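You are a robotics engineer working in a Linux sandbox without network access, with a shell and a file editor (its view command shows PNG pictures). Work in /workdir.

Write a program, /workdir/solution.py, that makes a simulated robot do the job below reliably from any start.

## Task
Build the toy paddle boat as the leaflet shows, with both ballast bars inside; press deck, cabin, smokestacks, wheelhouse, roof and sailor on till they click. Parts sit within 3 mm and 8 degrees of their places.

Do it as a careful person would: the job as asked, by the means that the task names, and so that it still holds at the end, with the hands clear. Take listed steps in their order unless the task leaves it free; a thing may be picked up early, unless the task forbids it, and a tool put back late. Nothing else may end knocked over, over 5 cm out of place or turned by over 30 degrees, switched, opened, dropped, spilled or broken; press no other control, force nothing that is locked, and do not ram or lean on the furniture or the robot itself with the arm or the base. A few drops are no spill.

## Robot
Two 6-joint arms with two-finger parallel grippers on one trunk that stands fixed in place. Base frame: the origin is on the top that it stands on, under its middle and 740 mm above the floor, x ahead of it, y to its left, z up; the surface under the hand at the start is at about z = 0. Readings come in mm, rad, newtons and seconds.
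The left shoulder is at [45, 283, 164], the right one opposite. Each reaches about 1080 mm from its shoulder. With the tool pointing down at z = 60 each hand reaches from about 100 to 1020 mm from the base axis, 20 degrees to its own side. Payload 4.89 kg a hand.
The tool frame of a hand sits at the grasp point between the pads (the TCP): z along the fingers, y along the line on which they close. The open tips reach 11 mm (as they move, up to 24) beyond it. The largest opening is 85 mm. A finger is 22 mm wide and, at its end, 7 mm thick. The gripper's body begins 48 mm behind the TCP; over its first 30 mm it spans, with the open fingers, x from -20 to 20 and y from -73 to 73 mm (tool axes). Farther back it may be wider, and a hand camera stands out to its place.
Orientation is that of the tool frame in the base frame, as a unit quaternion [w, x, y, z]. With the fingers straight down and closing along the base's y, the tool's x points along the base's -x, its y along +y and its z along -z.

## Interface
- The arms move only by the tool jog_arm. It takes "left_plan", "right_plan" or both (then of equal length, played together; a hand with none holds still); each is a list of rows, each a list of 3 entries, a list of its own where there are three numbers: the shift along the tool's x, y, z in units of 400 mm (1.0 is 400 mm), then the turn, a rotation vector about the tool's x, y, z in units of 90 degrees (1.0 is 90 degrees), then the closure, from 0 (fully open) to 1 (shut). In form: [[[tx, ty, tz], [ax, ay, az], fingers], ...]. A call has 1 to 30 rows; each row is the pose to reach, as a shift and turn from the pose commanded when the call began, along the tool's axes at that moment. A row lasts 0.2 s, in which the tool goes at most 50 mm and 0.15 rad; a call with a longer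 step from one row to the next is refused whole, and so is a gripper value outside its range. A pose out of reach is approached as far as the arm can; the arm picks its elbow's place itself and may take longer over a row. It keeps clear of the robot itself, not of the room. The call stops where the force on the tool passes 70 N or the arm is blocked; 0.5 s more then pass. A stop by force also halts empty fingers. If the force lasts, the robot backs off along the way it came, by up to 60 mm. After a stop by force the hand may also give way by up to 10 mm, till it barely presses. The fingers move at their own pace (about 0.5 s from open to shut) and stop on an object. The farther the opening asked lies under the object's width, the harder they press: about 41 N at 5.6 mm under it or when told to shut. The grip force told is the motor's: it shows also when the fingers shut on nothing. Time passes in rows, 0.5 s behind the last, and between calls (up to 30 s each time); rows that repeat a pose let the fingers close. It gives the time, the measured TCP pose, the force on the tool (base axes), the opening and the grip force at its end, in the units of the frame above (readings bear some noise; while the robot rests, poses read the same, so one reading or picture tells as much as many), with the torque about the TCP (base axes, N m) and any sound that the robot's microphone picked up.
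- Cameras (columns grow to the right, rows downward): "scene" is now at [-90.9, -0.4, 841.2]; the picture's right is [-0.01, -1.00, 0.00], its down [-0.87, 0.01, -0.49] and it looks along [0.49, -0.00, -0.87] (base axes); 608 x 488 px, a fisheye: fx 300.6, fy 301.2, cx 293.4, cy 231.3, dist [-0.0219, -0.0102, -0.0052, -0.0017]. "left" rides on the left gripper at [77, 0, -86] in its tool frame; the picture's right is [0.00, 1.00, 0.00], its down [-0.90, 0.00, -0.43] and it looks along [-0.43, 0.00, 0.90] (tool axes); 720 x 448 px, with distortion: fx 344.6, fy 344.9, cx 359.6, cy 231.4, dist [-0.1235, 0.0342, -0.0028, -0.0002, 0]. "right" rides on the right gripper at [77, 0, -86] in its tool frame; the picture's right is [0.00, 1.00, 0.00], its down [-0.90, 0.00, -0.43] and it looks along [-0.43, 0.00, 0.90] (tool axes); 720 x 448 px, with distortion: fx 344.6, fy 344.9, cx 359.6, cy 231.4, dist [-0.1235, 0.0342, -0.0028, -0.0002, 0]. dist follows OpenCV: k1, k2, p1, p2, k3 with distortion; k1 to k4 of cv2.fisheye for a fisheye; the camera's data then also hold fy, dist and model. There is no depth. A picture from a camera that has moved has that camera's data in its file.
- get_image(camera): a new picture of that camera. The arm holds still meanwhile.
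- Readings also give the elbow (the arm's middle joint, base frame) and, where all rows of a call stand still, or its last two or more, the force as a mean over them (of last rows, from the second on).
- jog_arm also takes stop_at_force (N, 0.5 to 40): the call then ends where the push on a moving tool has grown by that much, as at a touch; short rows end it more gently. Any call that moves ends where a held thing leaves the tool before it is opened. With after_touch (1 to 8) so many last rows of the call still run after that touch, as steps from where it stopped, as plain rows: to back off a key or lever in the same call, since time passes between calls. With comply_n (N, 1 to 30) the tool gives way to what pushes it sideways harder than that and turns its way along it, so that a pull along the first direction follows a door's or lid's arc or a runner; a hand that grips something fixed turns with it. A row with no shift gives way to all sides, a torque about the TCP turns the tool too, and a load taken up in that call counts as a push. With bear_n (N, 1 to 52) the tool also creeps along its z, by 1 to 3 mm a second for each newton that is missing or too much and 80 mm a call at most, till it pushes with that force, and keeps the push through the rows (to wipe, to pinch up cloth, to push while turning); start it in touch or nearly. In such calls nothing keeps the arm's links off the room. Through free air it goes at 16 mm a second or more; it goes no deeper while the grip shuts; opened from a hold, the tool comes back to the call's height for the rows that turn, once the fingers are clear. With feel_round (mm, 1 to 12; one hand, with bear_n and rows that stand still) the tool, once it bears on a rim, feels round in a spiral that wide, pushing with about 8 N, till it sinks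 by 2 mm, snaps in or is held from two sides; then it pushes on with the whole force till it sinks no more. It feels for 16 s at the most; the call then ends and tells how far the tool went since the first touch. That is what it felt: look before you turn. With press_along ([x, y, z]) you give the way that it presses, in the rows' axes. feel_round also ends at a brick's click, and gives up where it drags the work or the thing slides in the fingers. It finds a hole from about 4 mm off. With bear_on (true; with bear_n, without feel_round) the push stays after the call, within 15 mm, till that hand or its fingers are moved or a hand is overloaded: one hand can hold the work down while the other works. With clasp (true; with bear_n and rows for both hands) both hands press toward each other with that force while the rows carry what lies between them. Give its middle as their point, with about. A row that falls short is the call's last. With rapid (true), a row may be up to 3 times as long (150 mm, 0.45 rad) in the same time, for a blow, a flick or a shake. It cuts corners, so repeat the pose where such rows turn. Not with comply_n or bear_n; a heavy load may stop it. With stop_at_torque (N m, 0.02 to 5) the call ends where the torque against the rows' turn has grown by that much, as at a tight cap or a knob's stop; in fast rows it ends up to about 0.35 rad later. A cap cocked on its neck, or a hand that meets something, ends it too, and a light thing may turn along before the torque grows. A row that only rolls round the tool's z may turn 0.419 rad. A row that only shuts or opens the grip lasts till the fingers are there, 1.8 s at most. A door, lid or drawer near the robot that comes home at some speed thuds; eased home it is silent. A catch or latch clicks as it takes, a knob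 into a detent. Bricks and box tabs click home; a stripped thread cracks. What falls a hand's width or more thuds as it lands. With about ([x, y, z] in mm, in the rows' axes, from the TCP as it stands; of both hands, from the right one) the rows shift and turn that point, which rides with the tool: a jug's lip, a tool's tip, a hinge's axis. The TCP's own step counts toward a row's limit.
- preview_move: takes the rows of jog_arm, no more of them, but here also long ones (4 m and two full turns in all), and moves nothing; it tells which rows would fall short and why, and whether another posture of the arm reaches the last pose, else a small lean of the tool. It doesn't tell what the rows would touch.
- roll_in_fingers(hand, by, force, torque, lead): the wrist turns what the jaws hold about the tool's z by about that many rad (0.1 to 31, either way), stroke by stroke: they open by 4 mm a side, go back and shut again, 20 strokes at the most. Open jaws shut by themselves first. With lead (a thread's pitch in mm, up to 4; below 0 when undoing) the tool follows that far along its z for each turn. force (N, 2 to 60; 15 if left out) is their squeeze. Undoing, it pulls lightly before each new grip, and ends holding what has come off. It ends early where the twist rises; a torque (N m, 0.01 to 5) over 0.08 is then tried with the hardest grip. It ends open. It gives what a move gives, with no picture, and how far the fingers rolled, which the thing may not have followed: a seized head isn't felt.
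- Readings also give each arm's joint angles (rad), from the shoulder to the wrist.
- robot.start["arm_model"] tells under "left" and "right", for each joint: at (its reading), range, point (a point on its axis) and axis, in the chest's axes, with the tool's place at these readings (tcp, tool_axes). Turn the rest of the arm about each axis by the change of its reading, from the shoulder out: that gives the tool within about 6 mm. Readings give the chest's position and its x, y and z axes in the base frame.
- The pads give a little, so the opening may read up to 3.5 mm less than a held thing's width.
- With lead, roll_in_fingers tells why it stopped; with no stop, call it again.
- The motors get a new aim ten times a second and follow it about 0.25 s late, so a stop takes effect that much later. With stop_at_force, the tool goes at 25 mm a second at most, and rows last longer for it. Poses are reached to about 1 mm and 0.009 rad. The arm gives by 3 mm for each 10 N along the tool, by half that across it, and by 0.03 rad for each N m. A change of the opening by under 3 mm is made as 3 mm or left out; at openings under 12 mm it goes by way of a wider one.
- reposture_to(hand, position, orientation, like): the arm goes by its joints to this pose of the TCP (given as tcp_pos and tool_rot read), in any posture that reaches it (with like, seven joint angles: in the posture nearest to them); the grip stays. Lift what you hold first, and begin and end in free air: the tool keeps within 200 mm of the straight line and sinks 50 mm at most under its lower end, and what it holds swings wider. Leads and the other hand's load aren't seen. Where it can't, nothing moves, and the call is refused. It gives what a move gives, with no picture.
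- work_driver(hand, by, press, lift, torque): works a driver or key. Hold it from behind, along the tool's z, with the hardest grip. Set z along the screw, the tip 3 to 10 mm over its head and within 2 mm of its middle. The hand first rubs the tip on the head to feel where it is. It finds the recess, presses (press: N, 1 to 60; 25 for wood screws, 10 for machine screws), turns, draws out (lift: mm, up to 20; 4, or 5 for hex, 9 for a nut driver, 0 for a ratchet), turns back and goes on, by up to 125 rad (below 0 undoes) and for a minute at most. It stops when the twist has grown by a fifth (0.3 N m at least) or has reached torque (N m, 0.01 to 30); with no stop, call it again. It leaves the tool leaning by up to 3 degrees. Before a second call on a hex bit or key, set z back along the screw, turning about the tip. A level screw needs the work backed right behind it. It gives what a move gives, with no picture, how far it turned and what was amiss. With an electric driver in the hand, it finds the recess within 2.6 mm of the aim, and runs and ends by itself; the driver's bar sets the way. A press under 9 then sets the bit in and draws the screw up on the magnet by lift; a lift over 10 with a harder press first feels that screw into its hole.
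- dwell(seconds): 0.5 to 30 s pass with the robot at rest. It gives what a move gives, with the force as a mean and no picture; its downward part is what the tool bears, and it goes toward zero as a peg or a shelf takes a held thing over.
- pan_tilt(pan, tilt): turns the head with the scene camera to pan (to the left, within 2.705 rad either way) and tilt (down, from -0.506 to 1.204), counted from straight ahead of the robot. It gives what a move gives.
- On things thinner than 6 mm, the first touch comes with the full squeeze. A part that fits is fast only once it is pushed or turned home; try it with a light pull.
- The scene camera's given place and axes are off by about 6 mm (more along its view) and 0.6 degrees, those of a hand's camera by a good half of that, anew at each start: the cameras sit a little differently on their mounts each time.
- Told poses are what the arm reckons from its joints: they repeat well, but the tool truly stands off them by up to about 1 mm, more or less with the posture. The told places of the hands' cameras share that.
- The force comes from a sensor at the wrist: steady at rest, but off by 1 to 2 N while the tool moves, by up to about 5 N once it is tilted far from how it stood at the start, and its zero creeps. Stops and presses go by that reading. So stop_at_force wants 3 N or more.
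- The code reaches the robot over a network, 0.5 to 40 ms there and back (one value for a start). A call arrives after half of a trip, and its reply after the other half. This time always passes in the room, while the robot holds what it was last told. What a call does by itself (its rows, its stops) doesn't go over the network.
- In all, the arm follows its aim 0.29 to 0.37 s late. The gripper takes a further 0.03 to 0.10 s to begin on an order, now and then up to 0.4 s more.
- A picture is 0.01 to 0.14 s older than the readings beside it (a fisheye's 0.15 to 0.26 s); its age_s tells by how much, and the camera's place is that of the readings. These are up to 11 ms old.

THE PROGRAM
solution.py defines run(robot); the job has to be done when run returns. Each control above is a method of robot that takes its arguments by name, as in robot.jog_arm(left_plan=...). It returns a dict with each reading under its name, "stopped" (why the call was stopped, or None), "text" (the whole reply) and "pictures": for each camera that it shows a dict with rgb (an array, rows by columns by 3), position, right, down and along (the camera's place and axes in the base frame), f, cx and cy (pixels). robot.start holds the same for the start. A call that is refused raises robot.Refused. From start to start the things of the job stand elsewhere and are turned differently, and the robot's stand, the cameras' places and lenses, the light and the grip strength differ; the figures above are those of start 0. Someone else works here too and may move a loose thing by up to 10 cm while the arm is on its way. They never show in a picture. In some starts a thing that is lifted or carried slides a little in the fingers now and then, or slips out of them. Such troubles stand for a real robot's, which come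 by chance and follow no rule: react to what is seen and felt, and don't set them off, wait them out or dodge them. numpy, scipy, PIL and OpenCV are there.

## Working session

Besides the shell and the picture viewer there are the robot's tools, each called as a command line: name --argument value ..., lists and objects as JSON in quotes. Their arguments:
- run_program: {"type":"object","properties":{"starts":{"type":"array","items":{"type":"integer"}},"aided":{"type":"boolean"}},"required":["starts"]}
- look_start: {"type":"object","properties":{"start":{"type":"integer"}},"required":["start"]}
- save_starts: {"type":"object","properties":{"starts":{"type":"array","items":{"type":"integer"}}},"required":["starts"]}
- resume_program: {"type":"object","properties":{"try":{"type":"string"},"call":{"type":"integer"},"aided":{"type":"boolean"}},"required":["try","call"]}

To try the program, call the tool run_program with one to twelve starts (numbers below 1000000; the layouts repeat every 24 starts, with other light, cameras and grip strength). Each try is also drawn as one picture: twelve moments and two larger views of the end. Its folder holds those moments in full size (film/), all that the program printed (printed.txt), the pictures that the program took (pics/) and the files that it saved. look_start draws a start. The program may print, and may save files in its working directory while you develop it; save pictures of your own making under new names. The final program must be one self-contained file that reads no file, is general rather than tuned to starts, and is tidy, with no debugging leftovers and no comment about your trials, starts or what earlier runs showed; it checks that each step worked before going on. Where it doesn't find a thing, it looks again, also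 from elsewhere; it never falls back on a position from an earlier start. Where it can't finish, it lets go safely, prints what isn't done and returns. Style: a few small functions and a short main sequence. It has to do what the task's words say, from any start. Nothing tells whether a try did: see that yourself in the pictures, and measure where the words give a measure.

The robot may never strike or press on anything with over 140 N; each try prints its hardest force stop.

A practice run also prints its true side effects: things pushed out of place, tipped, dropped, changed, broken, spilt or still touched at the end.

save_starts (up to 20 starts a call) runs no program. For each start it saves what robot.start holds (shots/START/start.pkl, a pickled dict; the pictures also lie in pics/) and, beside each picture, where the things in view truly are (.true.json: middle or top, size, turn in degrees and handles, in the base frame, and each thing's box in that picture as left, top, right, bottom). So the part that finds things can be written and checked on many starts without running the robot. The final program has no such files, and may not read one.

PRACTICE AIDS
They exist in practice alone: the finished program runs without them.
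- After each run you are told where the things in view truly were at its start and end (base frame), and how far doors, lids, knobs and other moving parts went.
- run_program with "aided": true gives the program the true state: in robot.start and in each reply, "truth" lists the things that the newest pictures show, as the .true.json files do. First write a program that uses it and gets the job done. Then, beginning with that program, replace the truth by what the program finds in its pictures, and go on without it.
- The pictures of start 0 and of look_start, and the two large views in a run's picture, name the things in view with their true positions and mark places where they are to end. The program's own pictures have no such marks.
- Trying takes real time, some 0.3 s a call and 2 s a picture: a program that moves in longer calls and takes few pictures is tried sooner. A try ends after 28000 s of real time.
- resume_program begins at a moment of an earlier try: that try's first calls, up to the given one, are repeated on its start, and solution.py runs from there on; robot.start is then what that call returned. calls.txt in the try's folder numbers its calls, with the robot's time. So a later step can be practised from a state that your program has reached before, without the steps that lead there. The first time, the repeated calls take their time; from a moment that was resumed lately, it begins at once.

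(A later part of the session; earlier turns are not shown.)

View /workdir/v/sc0.png

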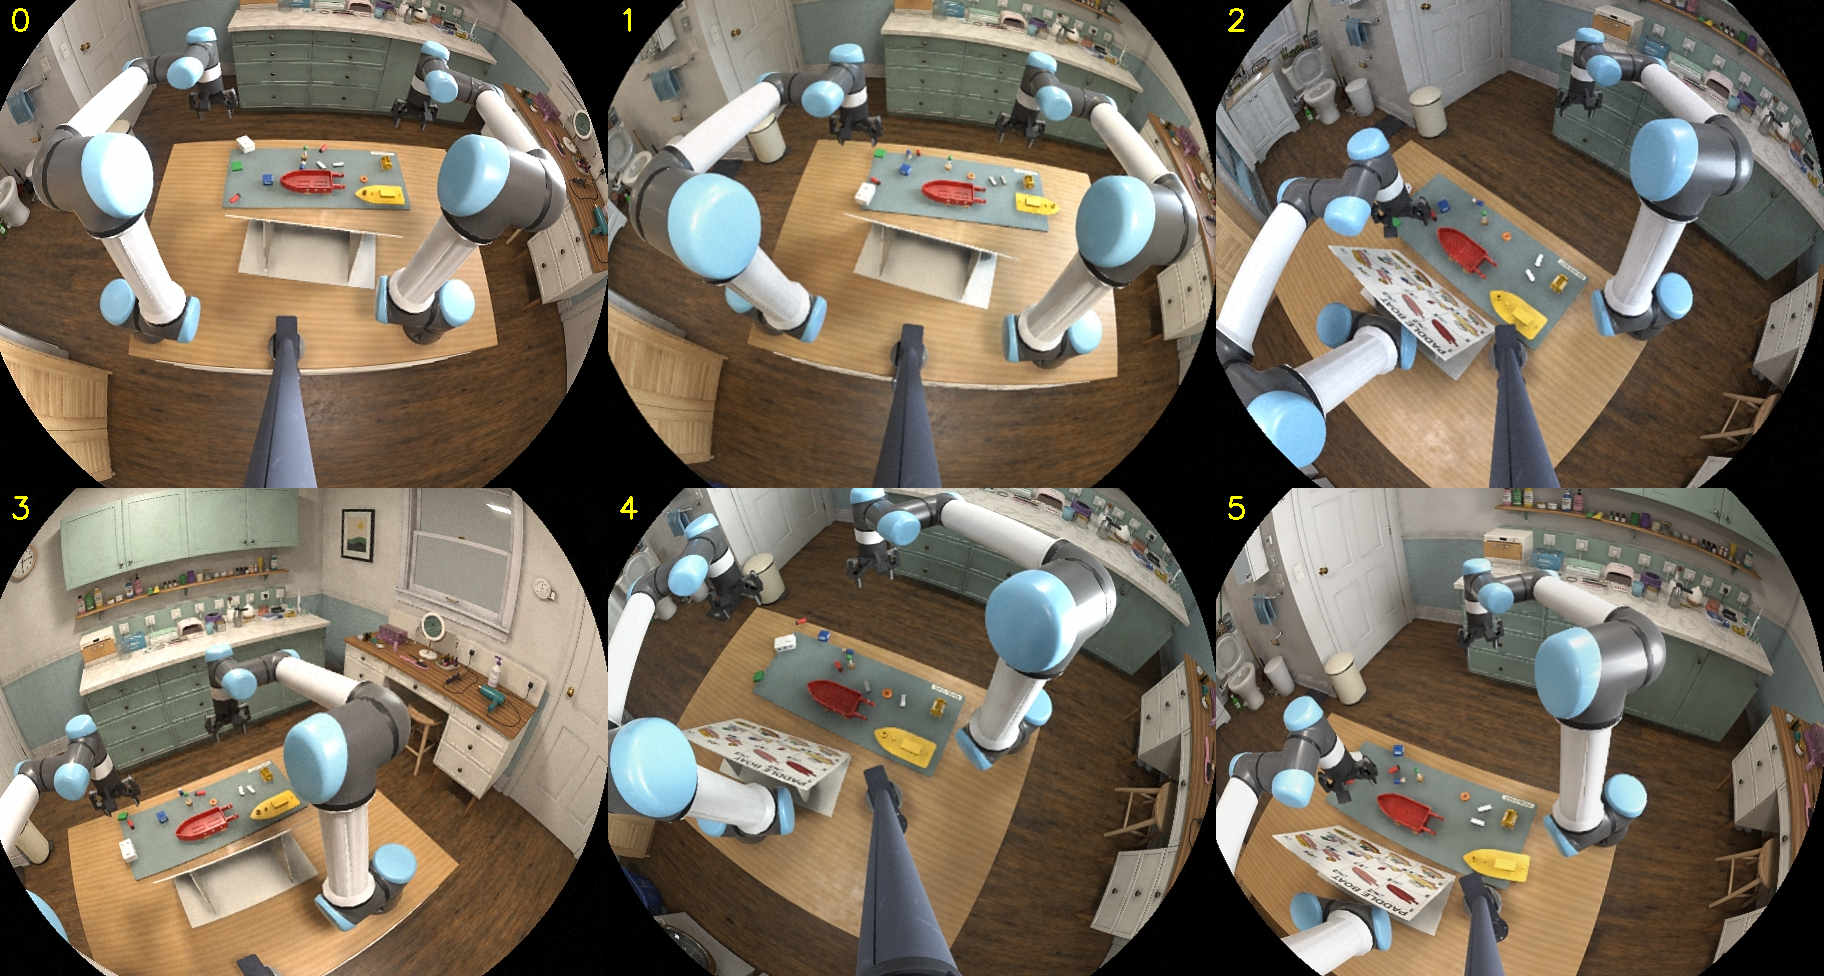

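View /workdir/v/sc3.png

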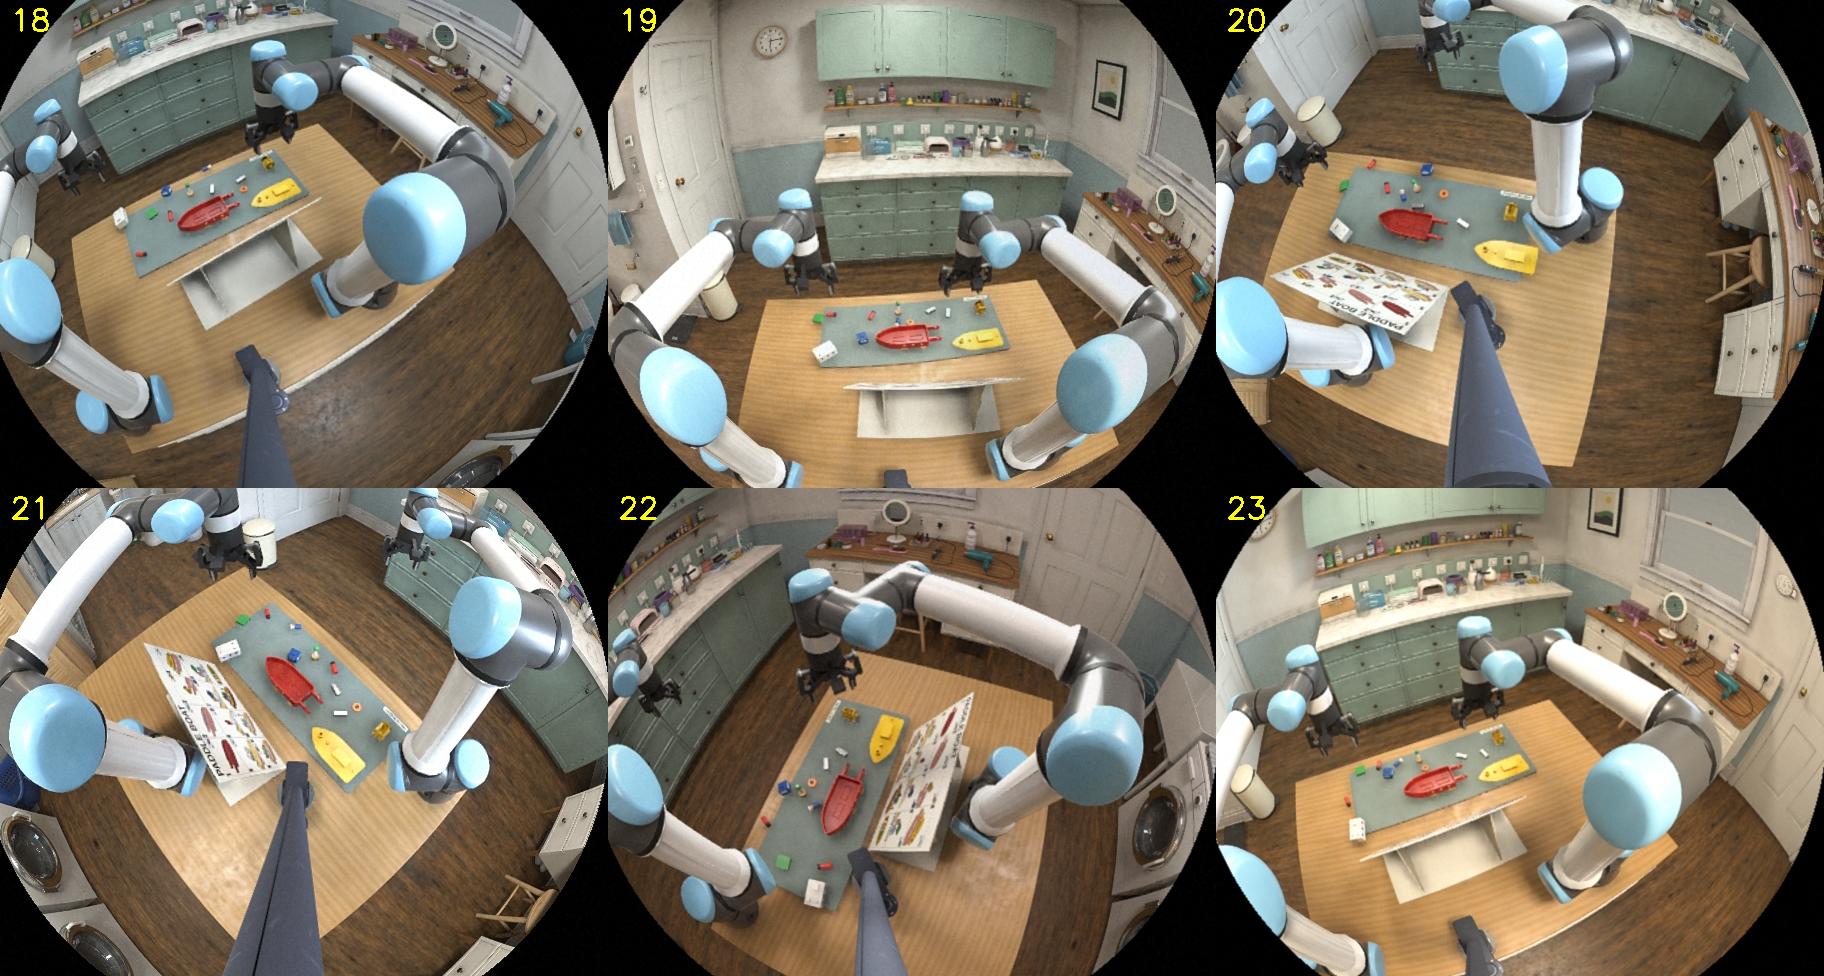

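```bash
mkdir -p /workdir/dev; cd /workdir; cat > dev/base.py <<'E'
import numpy as np, cv2, pickle, os
from scipy.spatial.transform import Rotation as Rot
np.set_printoptions(precision=2, suppress=True, linewidth=160)
def qmat(q): return Rot.from_quat([q[1],q[2],q[3],q[0]]).as_matrix()
def rz(a): return Rot.from_euler('z',a,degrees=True).as_matrix()
def ry(a): return Rot.from_euler('y',a,degrees=True).as_matrix()
def rx(a): return Rot.from_euler('x',a,degrees=True).as_matrix()
DOWN=np.diag([-1.,1,-1])
class Bot:
    def __init__(s,robot):
        s.r=robot; s.last=robot.start; s.grip={'left':0.,'right':0.}; s.n=0
    def pose(s,h): return np.array(s.last[h+'_tcp_pos']), qmat(s.last[h+'_tool_rot'])
    def move(s,h,p,R=None,g=None,step=45,astep=0.14,hold=0,**kw):
        p0,R0=s.pose(h)
        if R is None: R=R0
        if g is not None: s.grip[h]=g
        d=R0.T@(np.array(p,float)-p0); rv=Rot.from_matrix(R0.T@R).as_rotvec()
        n=int(max(1,np.ceil(np.linalg.norm(d)/step),np.ceil(np.linalg.norm(rv)/astep)))
        if n+hold>30:
            f=25/n
            s.move(h,p0+R0@d*f,R0@Rot.from_rotvec(rv*f).as_matrix(),step=step,astep=astep,**kw)
            return s.move(h,p,R,step=step,astep=astep,hold=hold,**kw)
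        rows=[[list(d*min(k,n)/n/400),list(rv*min(k,n)/n/(np.pi/2)),s.grip[h]] for k in range(1,n+1+hold)]
        s.last=s.r.jog_arm(**{h+'_plan':rows},**kw)
        if s.last['stopped']: print('STOPPED',s.last['stopped'])
        return s.last
    def shot(s,c,name=None):
        r=s.r.get_image(camera=c)
        s.n+=1
        pickle.dump(r,open(f'shot_{s.n:03d}_{name or c}.pkl','wb'))
        return r
E
cat > solution.py <<'E'
import sys,os,time
sys.path.insert(0,'/workdir/dev')
print(os.getcwd(), os.path.exists('/workdir/dev/base.py'))
from base import *
def run(robot):
    b=Bot(robot)
    print([a for a in dir(robot) if not a.startswith('_')])
    r=b.move('left',[620,100,300],rz(90)@DOWN); print(r['text'], r.keys(), r.get('pictures',{}).keys())
    r=b.move('left',[620,100,300],rz(150)@DOWN); print(r['text'])
    r=b.move('left',[620,100,300],rz(180)@DOWN); print(r['text'])
    r=b.shot('left'); print(r['text'], r.keys())
    r=b.move('left',[600,0,260],rz(180)@ry(-35)@DOWN); print(r['text'])
    b.shot('left')
    r=b.move('left',[500,-100,260],rz(180)@ry(-35)@DOWN); print(r['text'])
    b.shot('left')
E
```

```text
(no output)
```

run_program --starts '[3]' --aided true

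```text
start 3: the program ran to its end; ended at 8 s after 8 calls; force stops 0; side effects: none; picture: runs/004_start3/film.png
truly, at the start (base frame, mm): steel ballast bar middle [640.0, -262.0, 16.0], turned 168.0 degrees; steel ballast bar middle [627.0, -297.0, 16.0], turned 7.0 degrees; paddle wheel middle [660.0, -380.0, 28.0], turned 90.0 degrees; toy life ring middle [646.0, -149.0, 14.0], turned 36.0 degrees; boat mast middle [685.0, -65.0, 42.0], turned 90.0 degrees; boat deck middle [515.0, -329.0, 22.0], turned 90.0 degrees; boat cabin middle [575.0, 214.0, 27.0], turned -177.0 degrees; boat smokestack middle [709.0, -119.0, 17.0], turned 164.0 degrees; boat smokestack middle [688.0, 180.0, 17.0], turned -78.0 degrees; boat wheelhouse middle [664.0, 51.0, 25.0], turned -84.0 degrees; wheelhouse roof middle [747.0, 208.0, 12.0], turned 162.0 degrees; toy sailor middle [757.0, -51.0, 12.0], turned -61.0 degrees; paddle boat work board middle [600.0, -110.0, 13.0], turned 90.0 degrees; paddle boat hull middle [560.0, -89.0, 25.0], turned 90.0 degrees; paddle boat leaflet middle [325.0, -112.0, 133.0], turned 87.0 degrees
truly, at the end (base frame, mm): steel ballast bar middle [640.0, -262.0, 16.0], turned 168.0 degrees; steel ballast bar middle [627.0, -297.0, 16.0], turned 7.0 degrees; paddle wheel middle [660.0, -380.0, 28.0], turned 90.0 degrees; toy life ring middle [646.0, -149.0, 14.0], turned 36.0 degrees; boat mast middle [685.0, -65.0, 42.0], turned 90.0 degrees; boat deck middle [515.0, -329.0, 22.0], turned 90.0 degrees; boat cabin middle [575.0, 214.0, 27.0], turned -177.0 degrees; boat smokestack middle [709.0, -119.0, 17.0], turned 164.0 degrees; boat smokestack middle [688.0, 180.0, 17.0], turned -78.0 degrees; boat wheelhouse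 middle [664.0, 51.0, 25.0], turned -84.0 degrees; wheelhouse roof middle [747.0, 208.0, 12.0], turned 162.0 degrees; toy sailor middle [757.0, -51.0, 12.0], turned -61.0 degrees; paddle boat work board middle [600.0, -110.0, 13.0], turned 90.0 degrees; paddle boat hull middle [560.0, -89.0, 25.0], turned 90.0 degrees; paddle boat leaflet middle [325.0, -112.0, 133.0], turned 87.0 degrees
as the arm can: row 2 (row 2: joint 6 at its end (1 is at the shoulder); short by 1.0 mm and 0.122 rad)
right_tcp_pos: [663.4, -268.3, 272.0]
right_tool_rot: [-0.001, 0.0, 1.0, 0.0]
right_force: [-0.2, -0.1, 0.0]
right_moment: [0.01, -0.02, 0.0]
right_grip_width: 85.2
right_grasp_force: 0.1
right_joint angles: [0.03, 0.286, 0.0, 1.431, 1.717, 1.571, 0.028]
right_elbow: [179.8, -409.1, 572.0]
left joints allow a turn about the tool's z of: [6.109, 0.0]
chest position: [-0.1, 0.1, 164.0]
chest axes: [[1.0, 0.0, 0.0], [0.0, 1.0, 0.0], [0.0, 0.0, 1.0]]
head pan, tilt: [-0.569, 0.637]
taken dict_keys(['stopped', 'text', 'taken', 'truth', 'pictures'])
t: 7.0
left_tcp_pos: [619.9, 100.2, 298.8]
left_tool_rot: [0.002, 0.981, -0.195, -0.007]
left_force: [0.0, 0.2, 0.0]
left_moment: [-0.04, -0.02, 0.0]
left_grip_width: 85.2
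left_grasp_force: 0.1
left_joint angles: [0.307, 0.342, 0.0, 1.286, 1.614, 1.566, 3.056]
left_elbow: [193.9, 370.1, 564.0]
left hand out of reach, approached as far as the arm can: row 1 (row 1: joint 6 at its end (1 is at the shoulder); short by 17.0 mm and 0.105 rad)
right_tcp_pos: [663.4, -268.3, 272.0]
right_tool_rot: [-0.001, 0.0, 1.0, 0.0]
right_force: [0.1, -0.1, 0.1]
right_moment: [0.01, 0.03, 0.01]
right_grip_width: 85.2
right_grasp_force: 0.0
right_joint angles: [0.03, 0.286, 0.0, 1.431, 1.717, 1.571, 0.028]
right_elbow: [179.8, -409.1, 572.0]
left joints allow a turn about the tool's z of: [6.109, 0.0]
chest position: [-0.1, 0.1, 164.0]
chest axes: [[1.0, 0.0, 0.0], [0.0, 1.0, 0.0], [0.0, 0.0, 1.0]]
head pan, tilt: [-0.569, 0.637]
t: 7.8
left_tcp_pos: [618.5, 97.4, 298.8]
left_tool_rot: [0.0, 0.981, -0.195, -0.011]
left_force: [0.3, 0.8, -0.3]
left_moment: [-0.11, 0.03, 0.0]
left_grip_width: 85.2
left_grasp_force: 0.2
left_joint angles: [0.312, 0.346, 0.0, 1.278, 1.602, 1.567, 3.063]
left_elbow: [195.0, 368.9, 564.0]
left hand out of reach, approached as far as the arm can: row 1 (row 1: joint 6 at its end (1 is at the shoulder); short by 37.0 mm and 0.105 rad)
right_tcp_pos: [663.4, -268.4, 272.0]
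right_tool_rot: [-0.001, 0.0, 1.0, 0.0]
right_force: [0.2, -0.1, -0.1]
right_moment: [0.01, 0.01, 0.01]
right_grip_width: 85.2
right_grasp_force: 0.1
right_joint angles: [0.03, 0.286, 0.0, 1.431, 1.717, 1.571, 0.028]
right_elbow: [180.0, -409.9, 572.0]
left joints allow a turn about the tool's z of: [6.109, 0.0]
chest position: [-0.1, 0.1, 164.0]
chest axes: [[1.0, 0.0, 0.0], [0.0, 1.0, 0.0], [0.0, 0.0, 1.0]]
head pan, tilt: [-0.569, 0.637]
```

```bash
cd /workdir; ls -R runs/004_start3; head -30 runs/004_start3/printed.txt; cat runs/004_start3/calls.txt | cut -c1-300
```

```text
runs/004_start3:
calls.txt
film
film.png
pics
printed.txt
shot_001_left.pkl
shot_002_left.pkl
shot_003_left.pkl
solution.py

runs/004_start3/film:
00_0s.png
01_0s.png
02_0s.png
03_5s.png
04_5s.png
05_5s.png
06_5s.png
07_5s.png
08_5s.png
09_8s.png
10_8s.png
11_8s.png

runs/004_start3/pics:
000_left.json
000_left.png
000_right.json
000_right.png
000_scene.json
000_scene.png
005_left.json
005_left.png
007_left.json
007_left.png
009_left.json
009_left.png
/workdir/runs/004_start3 True
['Refused', 'start']
t: 3.0
left_tcp_pos: [620.4, 100.0, 299.9]
left_tool_rot: [-0.001, -0.707, 0.708, -0.002]
left_force: [-0.5, 0.1, -0.2]
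left_moment: [-0.02, -0.08, 0.0]
left_grip_width: 85.2
left_grasp_force: 0.0
left_joint angles: [0.309, 0.333, 0.0, 1.299, 1.635, 1.569, 1.876]
left_elbow: [190.0, 371.0, 565.9]
right_tcp_pos: [663.4, -268.3, 272.0]
right_tool_rot: [-0.001, 0.0, 1.0, 0.0]
right_force: [-0.1, 0.1, -0.2]
right_moment: [-0.03, -0.01, 0.01]
right_grip_width: 85.2
right_grasp_force: 0.2
right_joint angles: [0.03, 0.286, 0.0, 1.431, 1.717, 1.571, 0.028]
right_elbow: [179.8, -409.0, 572.1]
left joints allow a turn about the tool's z of: [4.887, -1.047]
chest position: [-0.1, 0.1, 164.0]
chest axes: [[1.0, 0.0, 0.0], [0.0, 1.0, 0.0], [0.0, 0.0, 1.0]]
head pan, tilt: [-0.569, 0.637] dict_keys(['stopped', 'text', 't', 'left_tcp_pos', 'left_tool_rot', 'left_force', 'left_moment', 'left_grip_width', 'left_grasp_force', 'left_joint angles', 'left_elbow', 'right_tcp_pos', 'right_tool_rot', 'right_force', 'right_moment', 'right_grip_width', 'right_grasp_force', 'right_joint angles', 'right_elbow', "left joints allow a turn about the tool's z of", 'chest position', 'chest axes', 'head pan, tilt', 'truth', 'pictures']) dict_keys([])
t: 5.2
left_tcp_pos: [619.6, 99.8, 300.0]
left_tool_rot: [0.0, 0.967, -0.256, -0.001]
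left_force: [0.5, -0.5, -0.3]
left_moment: [0.09, 0.06, -0.02]
left_grip_width: 85.2
left_grasp_force: 0.0
1 3.0 s jog_arm
2 5.2 s jog_arm
3 6.2 s jog_arm
4 6.2 s get_image
5 7.0 s jog_arm
6 7.0 s get_image
7 7.8 s jog_arm
8 7.9 s get_image
```

View /workdir/runs/004_start3/film.png

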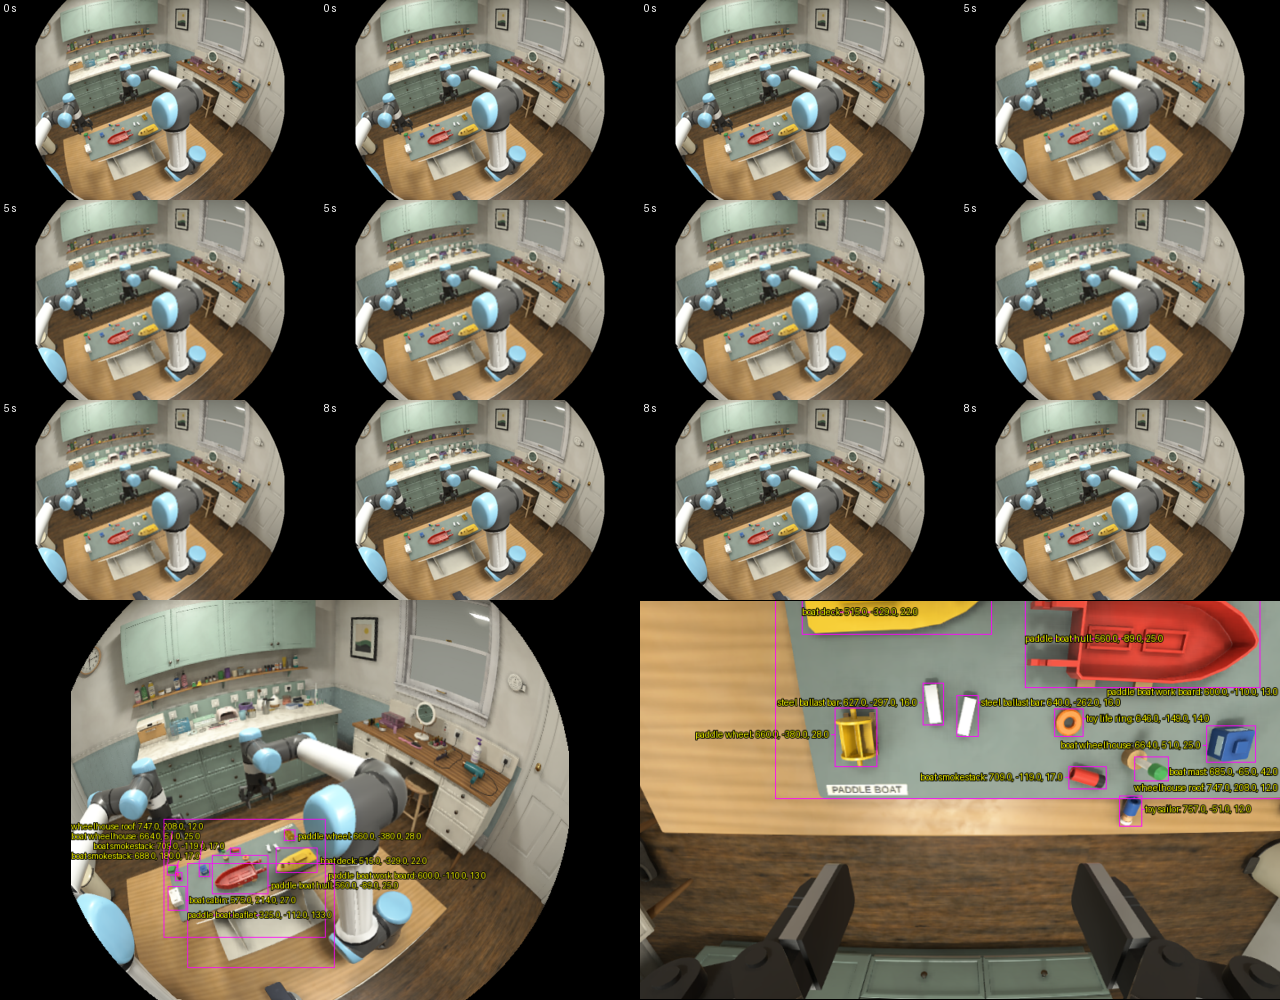

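```bash
cd /workdir; cat > solution.py <<'E'
import sys,os,time
sys.path.insert(0,'/workdir/dev')
from base import *
def run(robot):
    b=Bot(robot)
    r=b.move('right',[600,-500,300])
    r=b.move('left',[620,100,300],rz(-90)@DOWN)
    r=b.move('left',[620,100,300],rz(-179)@DOWN)
    r=b.move('left',[600,-100,260],rz(-179)@ry(-35)@DOWN)
    b.shot('left')
    for y in (-20,-200):
      for z in (200,100):
        r=b.move('left',[500-(z-200)*-0.45,y,z+30],rz(-179)@ry(-40)@DOWN)
        b.shot('left')
E
```

```text
(no output)
```

run_program --starts '[3]'

```text
start 3: the program ran to its end; ended at 15 s after 13 calls; force stops 0; side effects: none; picture: runs/005_start3/film.png
truly, at the start (base frame, mm): steel ballast bar middle [640.0, -262.0, 16.0], turned 168.0 degrees; steel ballast bar middle [627.0, -297.0, 16.0], turned 7.0 degrees; paddle wheel middle [660.0, -380.0, 28.0], turned 90.0 degrees; toy life ring middle [646.0, -149.0, 14.0], turned 36.0 degrees; boat mast middle [685.0, -65.0, 42.0], turned 90.0 degrees; boat deck middle [515.0, -329.0, 22.0], turned 90.0 degrees; boat cabin middle [575.0, 214.0, 27.0], turned -177.0 degrees; boat smokestack middle [709.0, -119.0, 17.0], turned 164.0 degrees; boat smokestack middle [688.0, 180.0, 17.0], turned -78.0 degrees; boat wheelhouse middle [664.0, 51.0, 25.0], turned -84.0 degrees; wheelhouse roof middle [747.0, 208.0, 12.0], turned 162.0 degrees; toy sailor middle [757.0, -51.0, 12.0], turned -61.0 degrees; paddle boat work board middle [600.0, -110.0, 13.0], turned 90.0 degrees; paddle boat hull middle [560.0, -89.0, 25.0], turned 90.0 degrees; paddle boat leaflet middle [325.0, -112.0, 133.0], turned 87.0 degrees
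truly, at the end (base frame, mm): steel ballast bar middle [640.0, -262.0, 16.0], turned 168.0 degrees; steel ballast bar middle [627.0, -297.0, 16.0], turned 7.0 degrees; paddle wheel middle [660.0, -380.0, 28.0], turned 90.0 degrees; toy life ring middle [646.0, -149.0, 14.0], turned 36.0 degrees; boat mast middle [685.0, -65.0, 42.0], turned 90.0 degrees; boat deck middle [515.0, -329.0, 22.0], turned 90.0 degrees; boat smokestack middle [709.0, -119.0, 17.0], turned 164.0 degrees; boat smokestack middle [688.0, 180.0, 17.0], turned -78.0 degrees; boat wheelhouse middle [664.0, 51.0, 25.0], turned -84.0 degrees; wheelhouse roof middle [747.0, 208.0, 12.0], turned 162.0 degrees; toy sailor middle [757.0, -51.0, 12.0], turned -61.0 degrees; paddle boat leaflet middle [325.0, -113.0, 133.0], turned 88.0 degrees; paddle boat hull middle [560.0, -89.0, 25.0], turned 90.0 degrees; paddle boat work board middle [600.0, -110.0, 13.0], turned 90.0 degrees
STOPPED stopped in row 5 (left hand): the arm was blocked (upper arm on something outside); the commanded pose is now the measured one
```

```bash
cd /workdir; ls runs/005_start3/pics; cat runs/005_start3/calls.txt; python3 - <<'E'
import cv2,glob,numpy as np
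f=sorted(glob.glob('runs/005_start3/pics/0*_left.png'))[1:]
ims=[cv2.imread(x)[::-1,::-1] for x in f]
ims.append(ims[0]*0)
cv2.imwrite('v/a.png',np.vstack([np.hstack(ims[i:i+2]) for i in (0,2,4)]))
E
```

```text
000_left.json
000_left.png
000_right.json
000_right.png
000_scene.json
000_scene.png
006_left.json
006_left.png
008_left.json
008_left.png
010_left.json
010_left.png
013_left.json
013_left.png
015_left.json
015_left.png
1 1.9 s jog_arm
2 4.8 s jog_arm
3 7.8 s jog_arm
4 9.6 s jog_arm
5 9.6 s get_image
6 11.0 s jog_arm
7 11.0 s get_image
8 12.2 s jog_arm
9 12.2 s get_image
10 14.1 s jog_arm
11 14.1 s get_image
12 15.4 s jog_arm
13 15.4 s get_image
```

View /workdir/v/a.png

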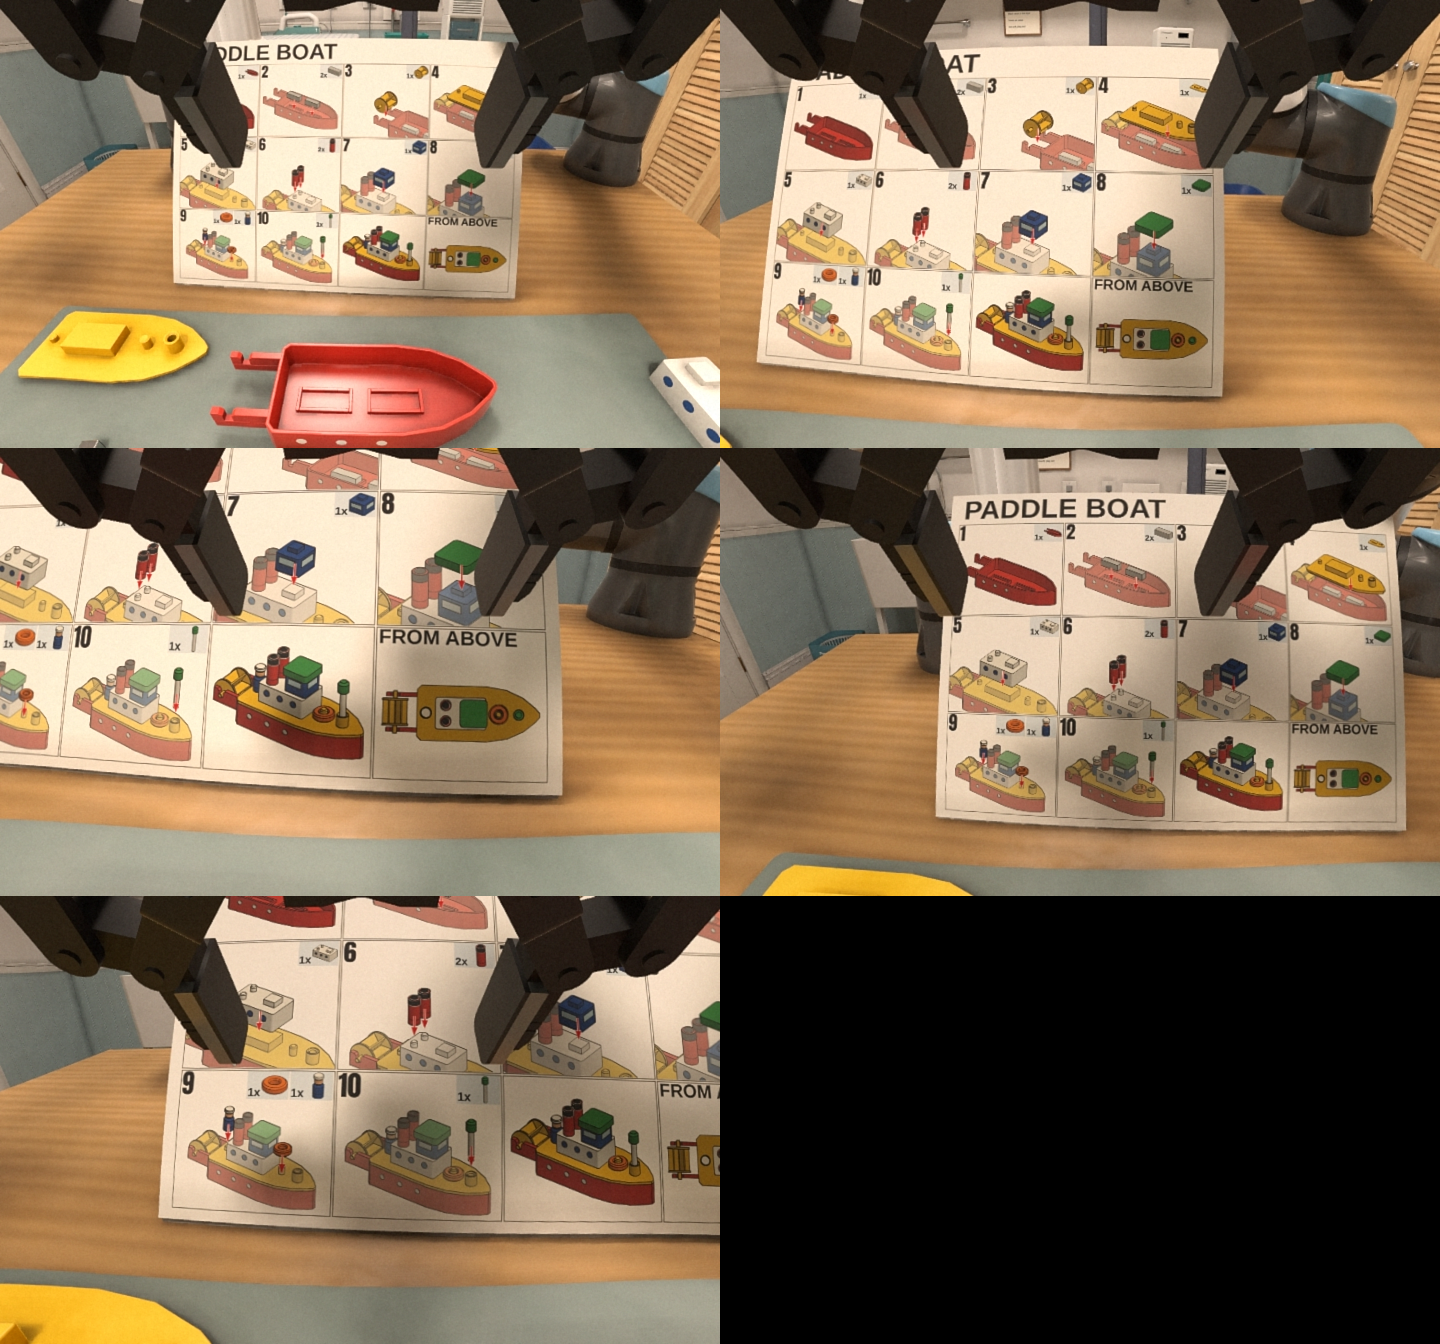

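```bash
cd /workdir
cat > solution.py <<'E'
import sys,os,time
sys.path.insert(0,'/workdir/dev')
from base import *
CAM=np.array([77,0,-86.]); 
def view(b,h,target,dist,az,el):
    # camera axis tilted el from the vertical, az = tool yaw
    R=rz(az)@ry(25.5-el)@DOWN
    along=R@np.array([-0.43,0,0.903])
    p=np.array(target)-dist*along-R@CAM
    b.move(h,p,R); b.shot(h)
def run(robot):
    b=Bot(robot)
    T={}
    for t in robot.start['truth']: T.setdefault(t['name'],[]).append(np.array(t['centre']))
    print(T)
    for az in (0,-90,90):
        for n in ['boat cabin','boat wheelhouse','wheelhouse roof','toy sailor','boat smokestack']:
            c=max(T[n],key=lambda c:c[1])
            for el in ((0,45) if az==0 else (45,)):
                view(b,'left',c,175,az,el)
    b.move('left',[550,300,250],DOWN)
    for az in (0,-90,90):
        for c in [(560,-89,30),(560,-170,30),(515,-329,22),(660,-380,28),(685,-65,42),(635,-280,16),(646,-149,14)]:
            for el in ((0,45) if az==0 else (45,)):
                view(b,'right',c,190,az,el)
E
```

```text
(no output)
```

run_program --starts '[19]' --aided true

```text
start 19: the program ran to its end; ended at 98 s after 97 calls; force stops 0; side effects: none; picture: runs/006_start19/film.png
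truly, at the start (base frame, mm): steel ballast bar middle [680.0, -189.0, 16.0], turned 117.0 degrees; steel ballast bar middle [658.0, -251.0, 16.0], turned -13.0 degrees; paddle wheel middle [660.0, -380.0, 28.0], turned 90.0 degrees; toy life ring middle [632.0, -104.0, 14.0], turned -164.0 degrees; boat mast middle [685.0, -65.0, 42.0], turned 90.0 degrees; boat deck middle [515.0, -329.0, 22.0], turned 90.0 degrees; boat cabin middle [515.0, 203.0, 27.0], turned -56.0 degrees; boat smokestack middle [678.0, 36.0, 17.0], turned -63.0 degrees; boat smokestack middle [692.0, 192.0, 17.0], turned -143.0 degrees; boat wheelhouse middle [569.0, 72.0, 25.0], turned 16.0 degrees; wheelhouse roof middle [681.0, 243.0, 10.0], turned -20.0 degrees; toy sailor middle [634.0, -59.0, 18.0], turned 170.0 degrees; paddle boat hull middle [560.0, -89.0, 25.0], turned 90.0 degrees; paddle boat leaflet middle [282.0, -119.0, 133.0], turned 85.0 degrees; paddle boat work board middle [600.0, -110.0, 13.0], turned 90.0 degrees
truly, at the end (base frame, mm): steel ballast bar middle [680.0, -189.0, 16.0], turned 117.0 degrees; steel ballast bar middle [658.0, -251.0, 16.0], turned -13.0 degrees; paddle wheel middle [660.0, -380.0, 28.0], turned 90.0 degrees; toy life ring middle [632.0, -104.0, 14.0], turned -164.0 degrees; boat mast middle [685.0, -65.0, 42.0], turned 90.0 degrees; boat deck middle [515.0, -329.0, 22.0], turned 90.0 degrees; boat cabin middle [515.0, 203.0, 27.0], turned -56.0 degrees; boat smokestack middle [678.0, 36.0, 17.0], turned -63.0 degrees; boat smokestack middle [692.0, 192.0, 17.0], turned -143.0 degrees; boat wheelhouse middle [569.0, 72.0, 25.0], turned 16.0 degrees; wheelhouse roof middle [681.0, 243.0, 10.0], turned -20.0 degrees; toy sailor middle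 [634.0, -59.0, 18.0], turned 170.0 degrees; paddle boat work board middle [600.0, -110.0, 13.0], turned 90.0 degrees; paddle boat hull middle [560.0, -89.0, 25.0], turned 90.0 degrees; paddle boat leaflet middle [284.0, -119.0, 133.0], turned 85.0 degrees
{'steel ballast bar': [array([ 680., -189.,   16.]), array([ 658., -251.,   16.])], 'paddle wheel': [array([ 660., -380.,   28.])], 'toy life ring': [array([ 632., -104.,   14.])], 'boat mast': [array([685., -65.,  42.])], 'boat deck': [array([ 515., -329.,   22.])], 'boat cabin': [array([515., 203.,  27.])], 'boat smokestack': [array([678.,  36.,  17.]), array([692., 192.,  17.])], 'boat wheelhouse': [array([569.,  72.,  25.])], 'wheelhouse roof': [array([681., 243.,  10.])], 'toy sailor': [array([634., -59.,  18.])], 'paddle boat hull': [array([560., -89.,  25.])], 'paddle boat leaflet': [array([ 282., -119.,  133.])], 'paddle boat work board': [array([ 600., -110.,   13.])]}
STOPPED stopped in row 8 (right hand): the arm was blocked (upper arm on something outside); the commanded pose is now the measured one
```

```bash
cd /workdir; cat > dev/mosaic.py <<'E'
import sys,pickle,glob,cv2,numpy as np
def mosaic(ims,cols,out):
    h=max(i.shape[0] for i in ims); w=max(i.shape[1] for i in ims)
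    ims=[cv2.copyMakeBorder(i,0,h-i.shape[0],0,w-i.shape[1],cv2.BORDER_CONSTANT) for i in ims]
    while len(ims)%cols: ims.append(ims[0]*0)
    cv2.imwrite(out,np.vstack([np.hstack(ims[i:i+cols]) for i in range(0,len(ims),cols)]))
def load(run):
    return [list(pickle.load(open(f,'rb'))['pictures'].values())[0] for f in sorted(glob.glob(run+'/shot_*.pkl'))]
def crop(p,w,h,s,k=None,c=(360,231)):
    im=p['rgb'][max(0,c[1]-h//2):c[1]+h//2,max(0,c[0]-w//2):c[0]+w//2,::-1]
    im=cv2.resize(im,None,fx=s,fy=s,interpolation=cv2.INTER_CUBIC)[::-1,::-1].copy()
    if k is not None: cv2.putText(im,str(k),(5,20),0,0.7,(255,0,255),2)
    return im
E
python3 - <<'E'
import sys; sys.path.insert(0,'dev')
from mosaic import *
P=load('runs/006_start19'); print(len(P))
order=[0,1,10,15, 2,3,11,16, 4,5,12,17, 6,7,13,18, 8,9,14,19]
mosaic([crop(P[i],190,190,2,i) for i in order[:4]]+[crop(P[i],126,126,3,i) for i in order[4:]],4,'v/a.png')
E
```

```text
48
```

View /workdir/v/a.png

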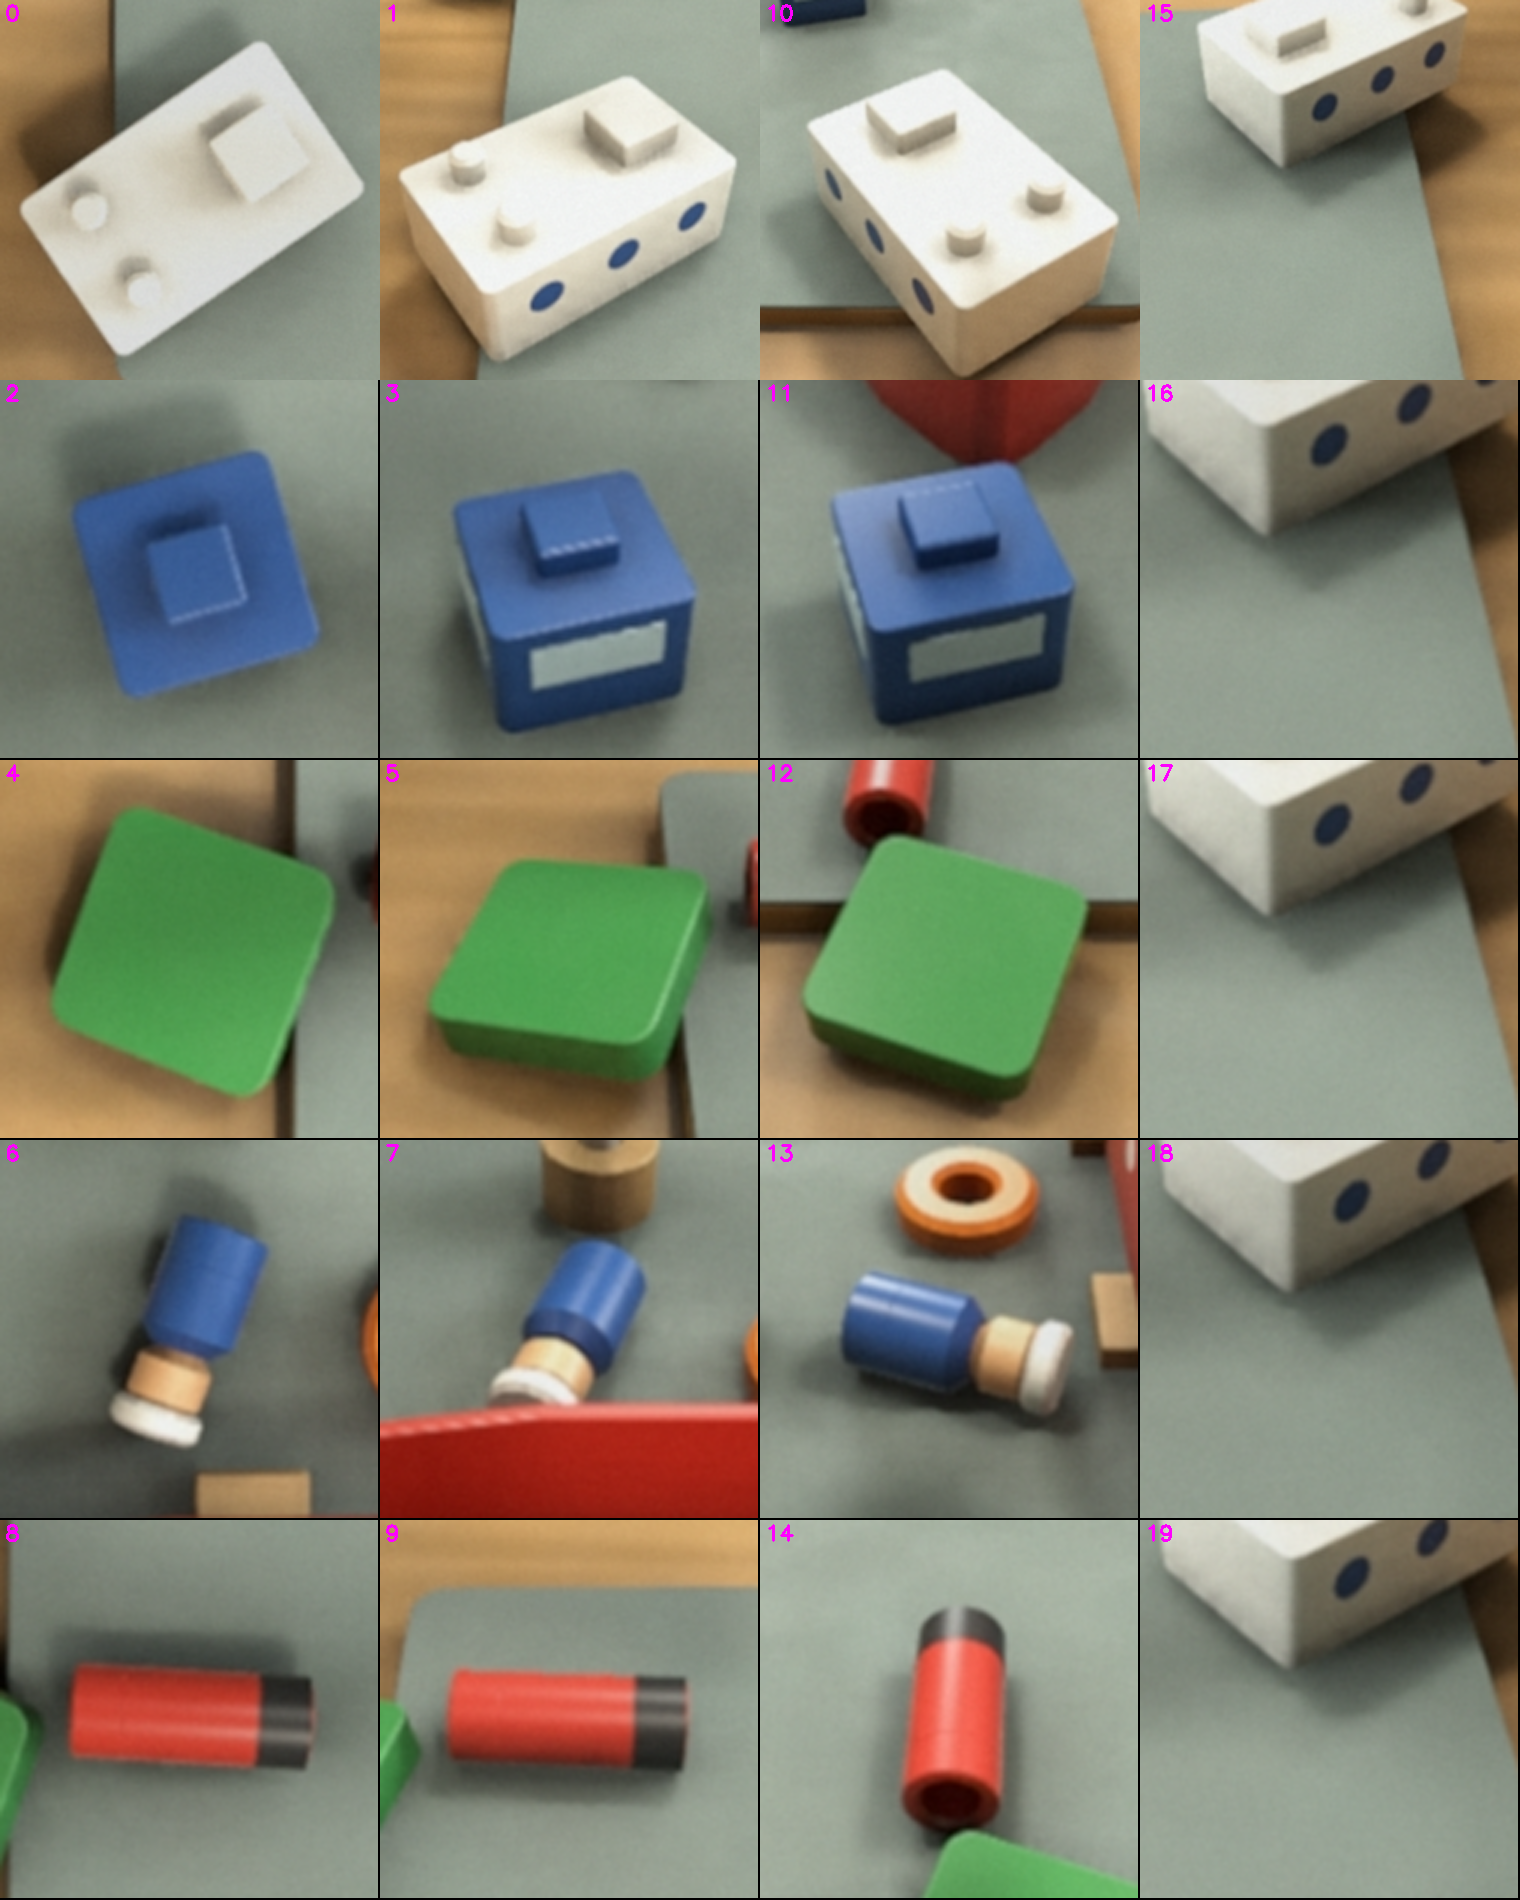

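```bash
cd /workdir; python3 - <<'E'
import sys; sys.path.insert(0,'dev')
from mosaic import *
P=load('runs/006_start19')
mosaic([crop(P[i],600,300,1.5,i) for i in [20,21,22,23,24,25,35,36]],2,'v/a.png')
mosaic([crop(P[i],170,170,2.2,i) for i in [26,27,37,44,28,29,38,45,30,31,39,46]],4,'v/b.png')
E
```

```text
(no output)
```

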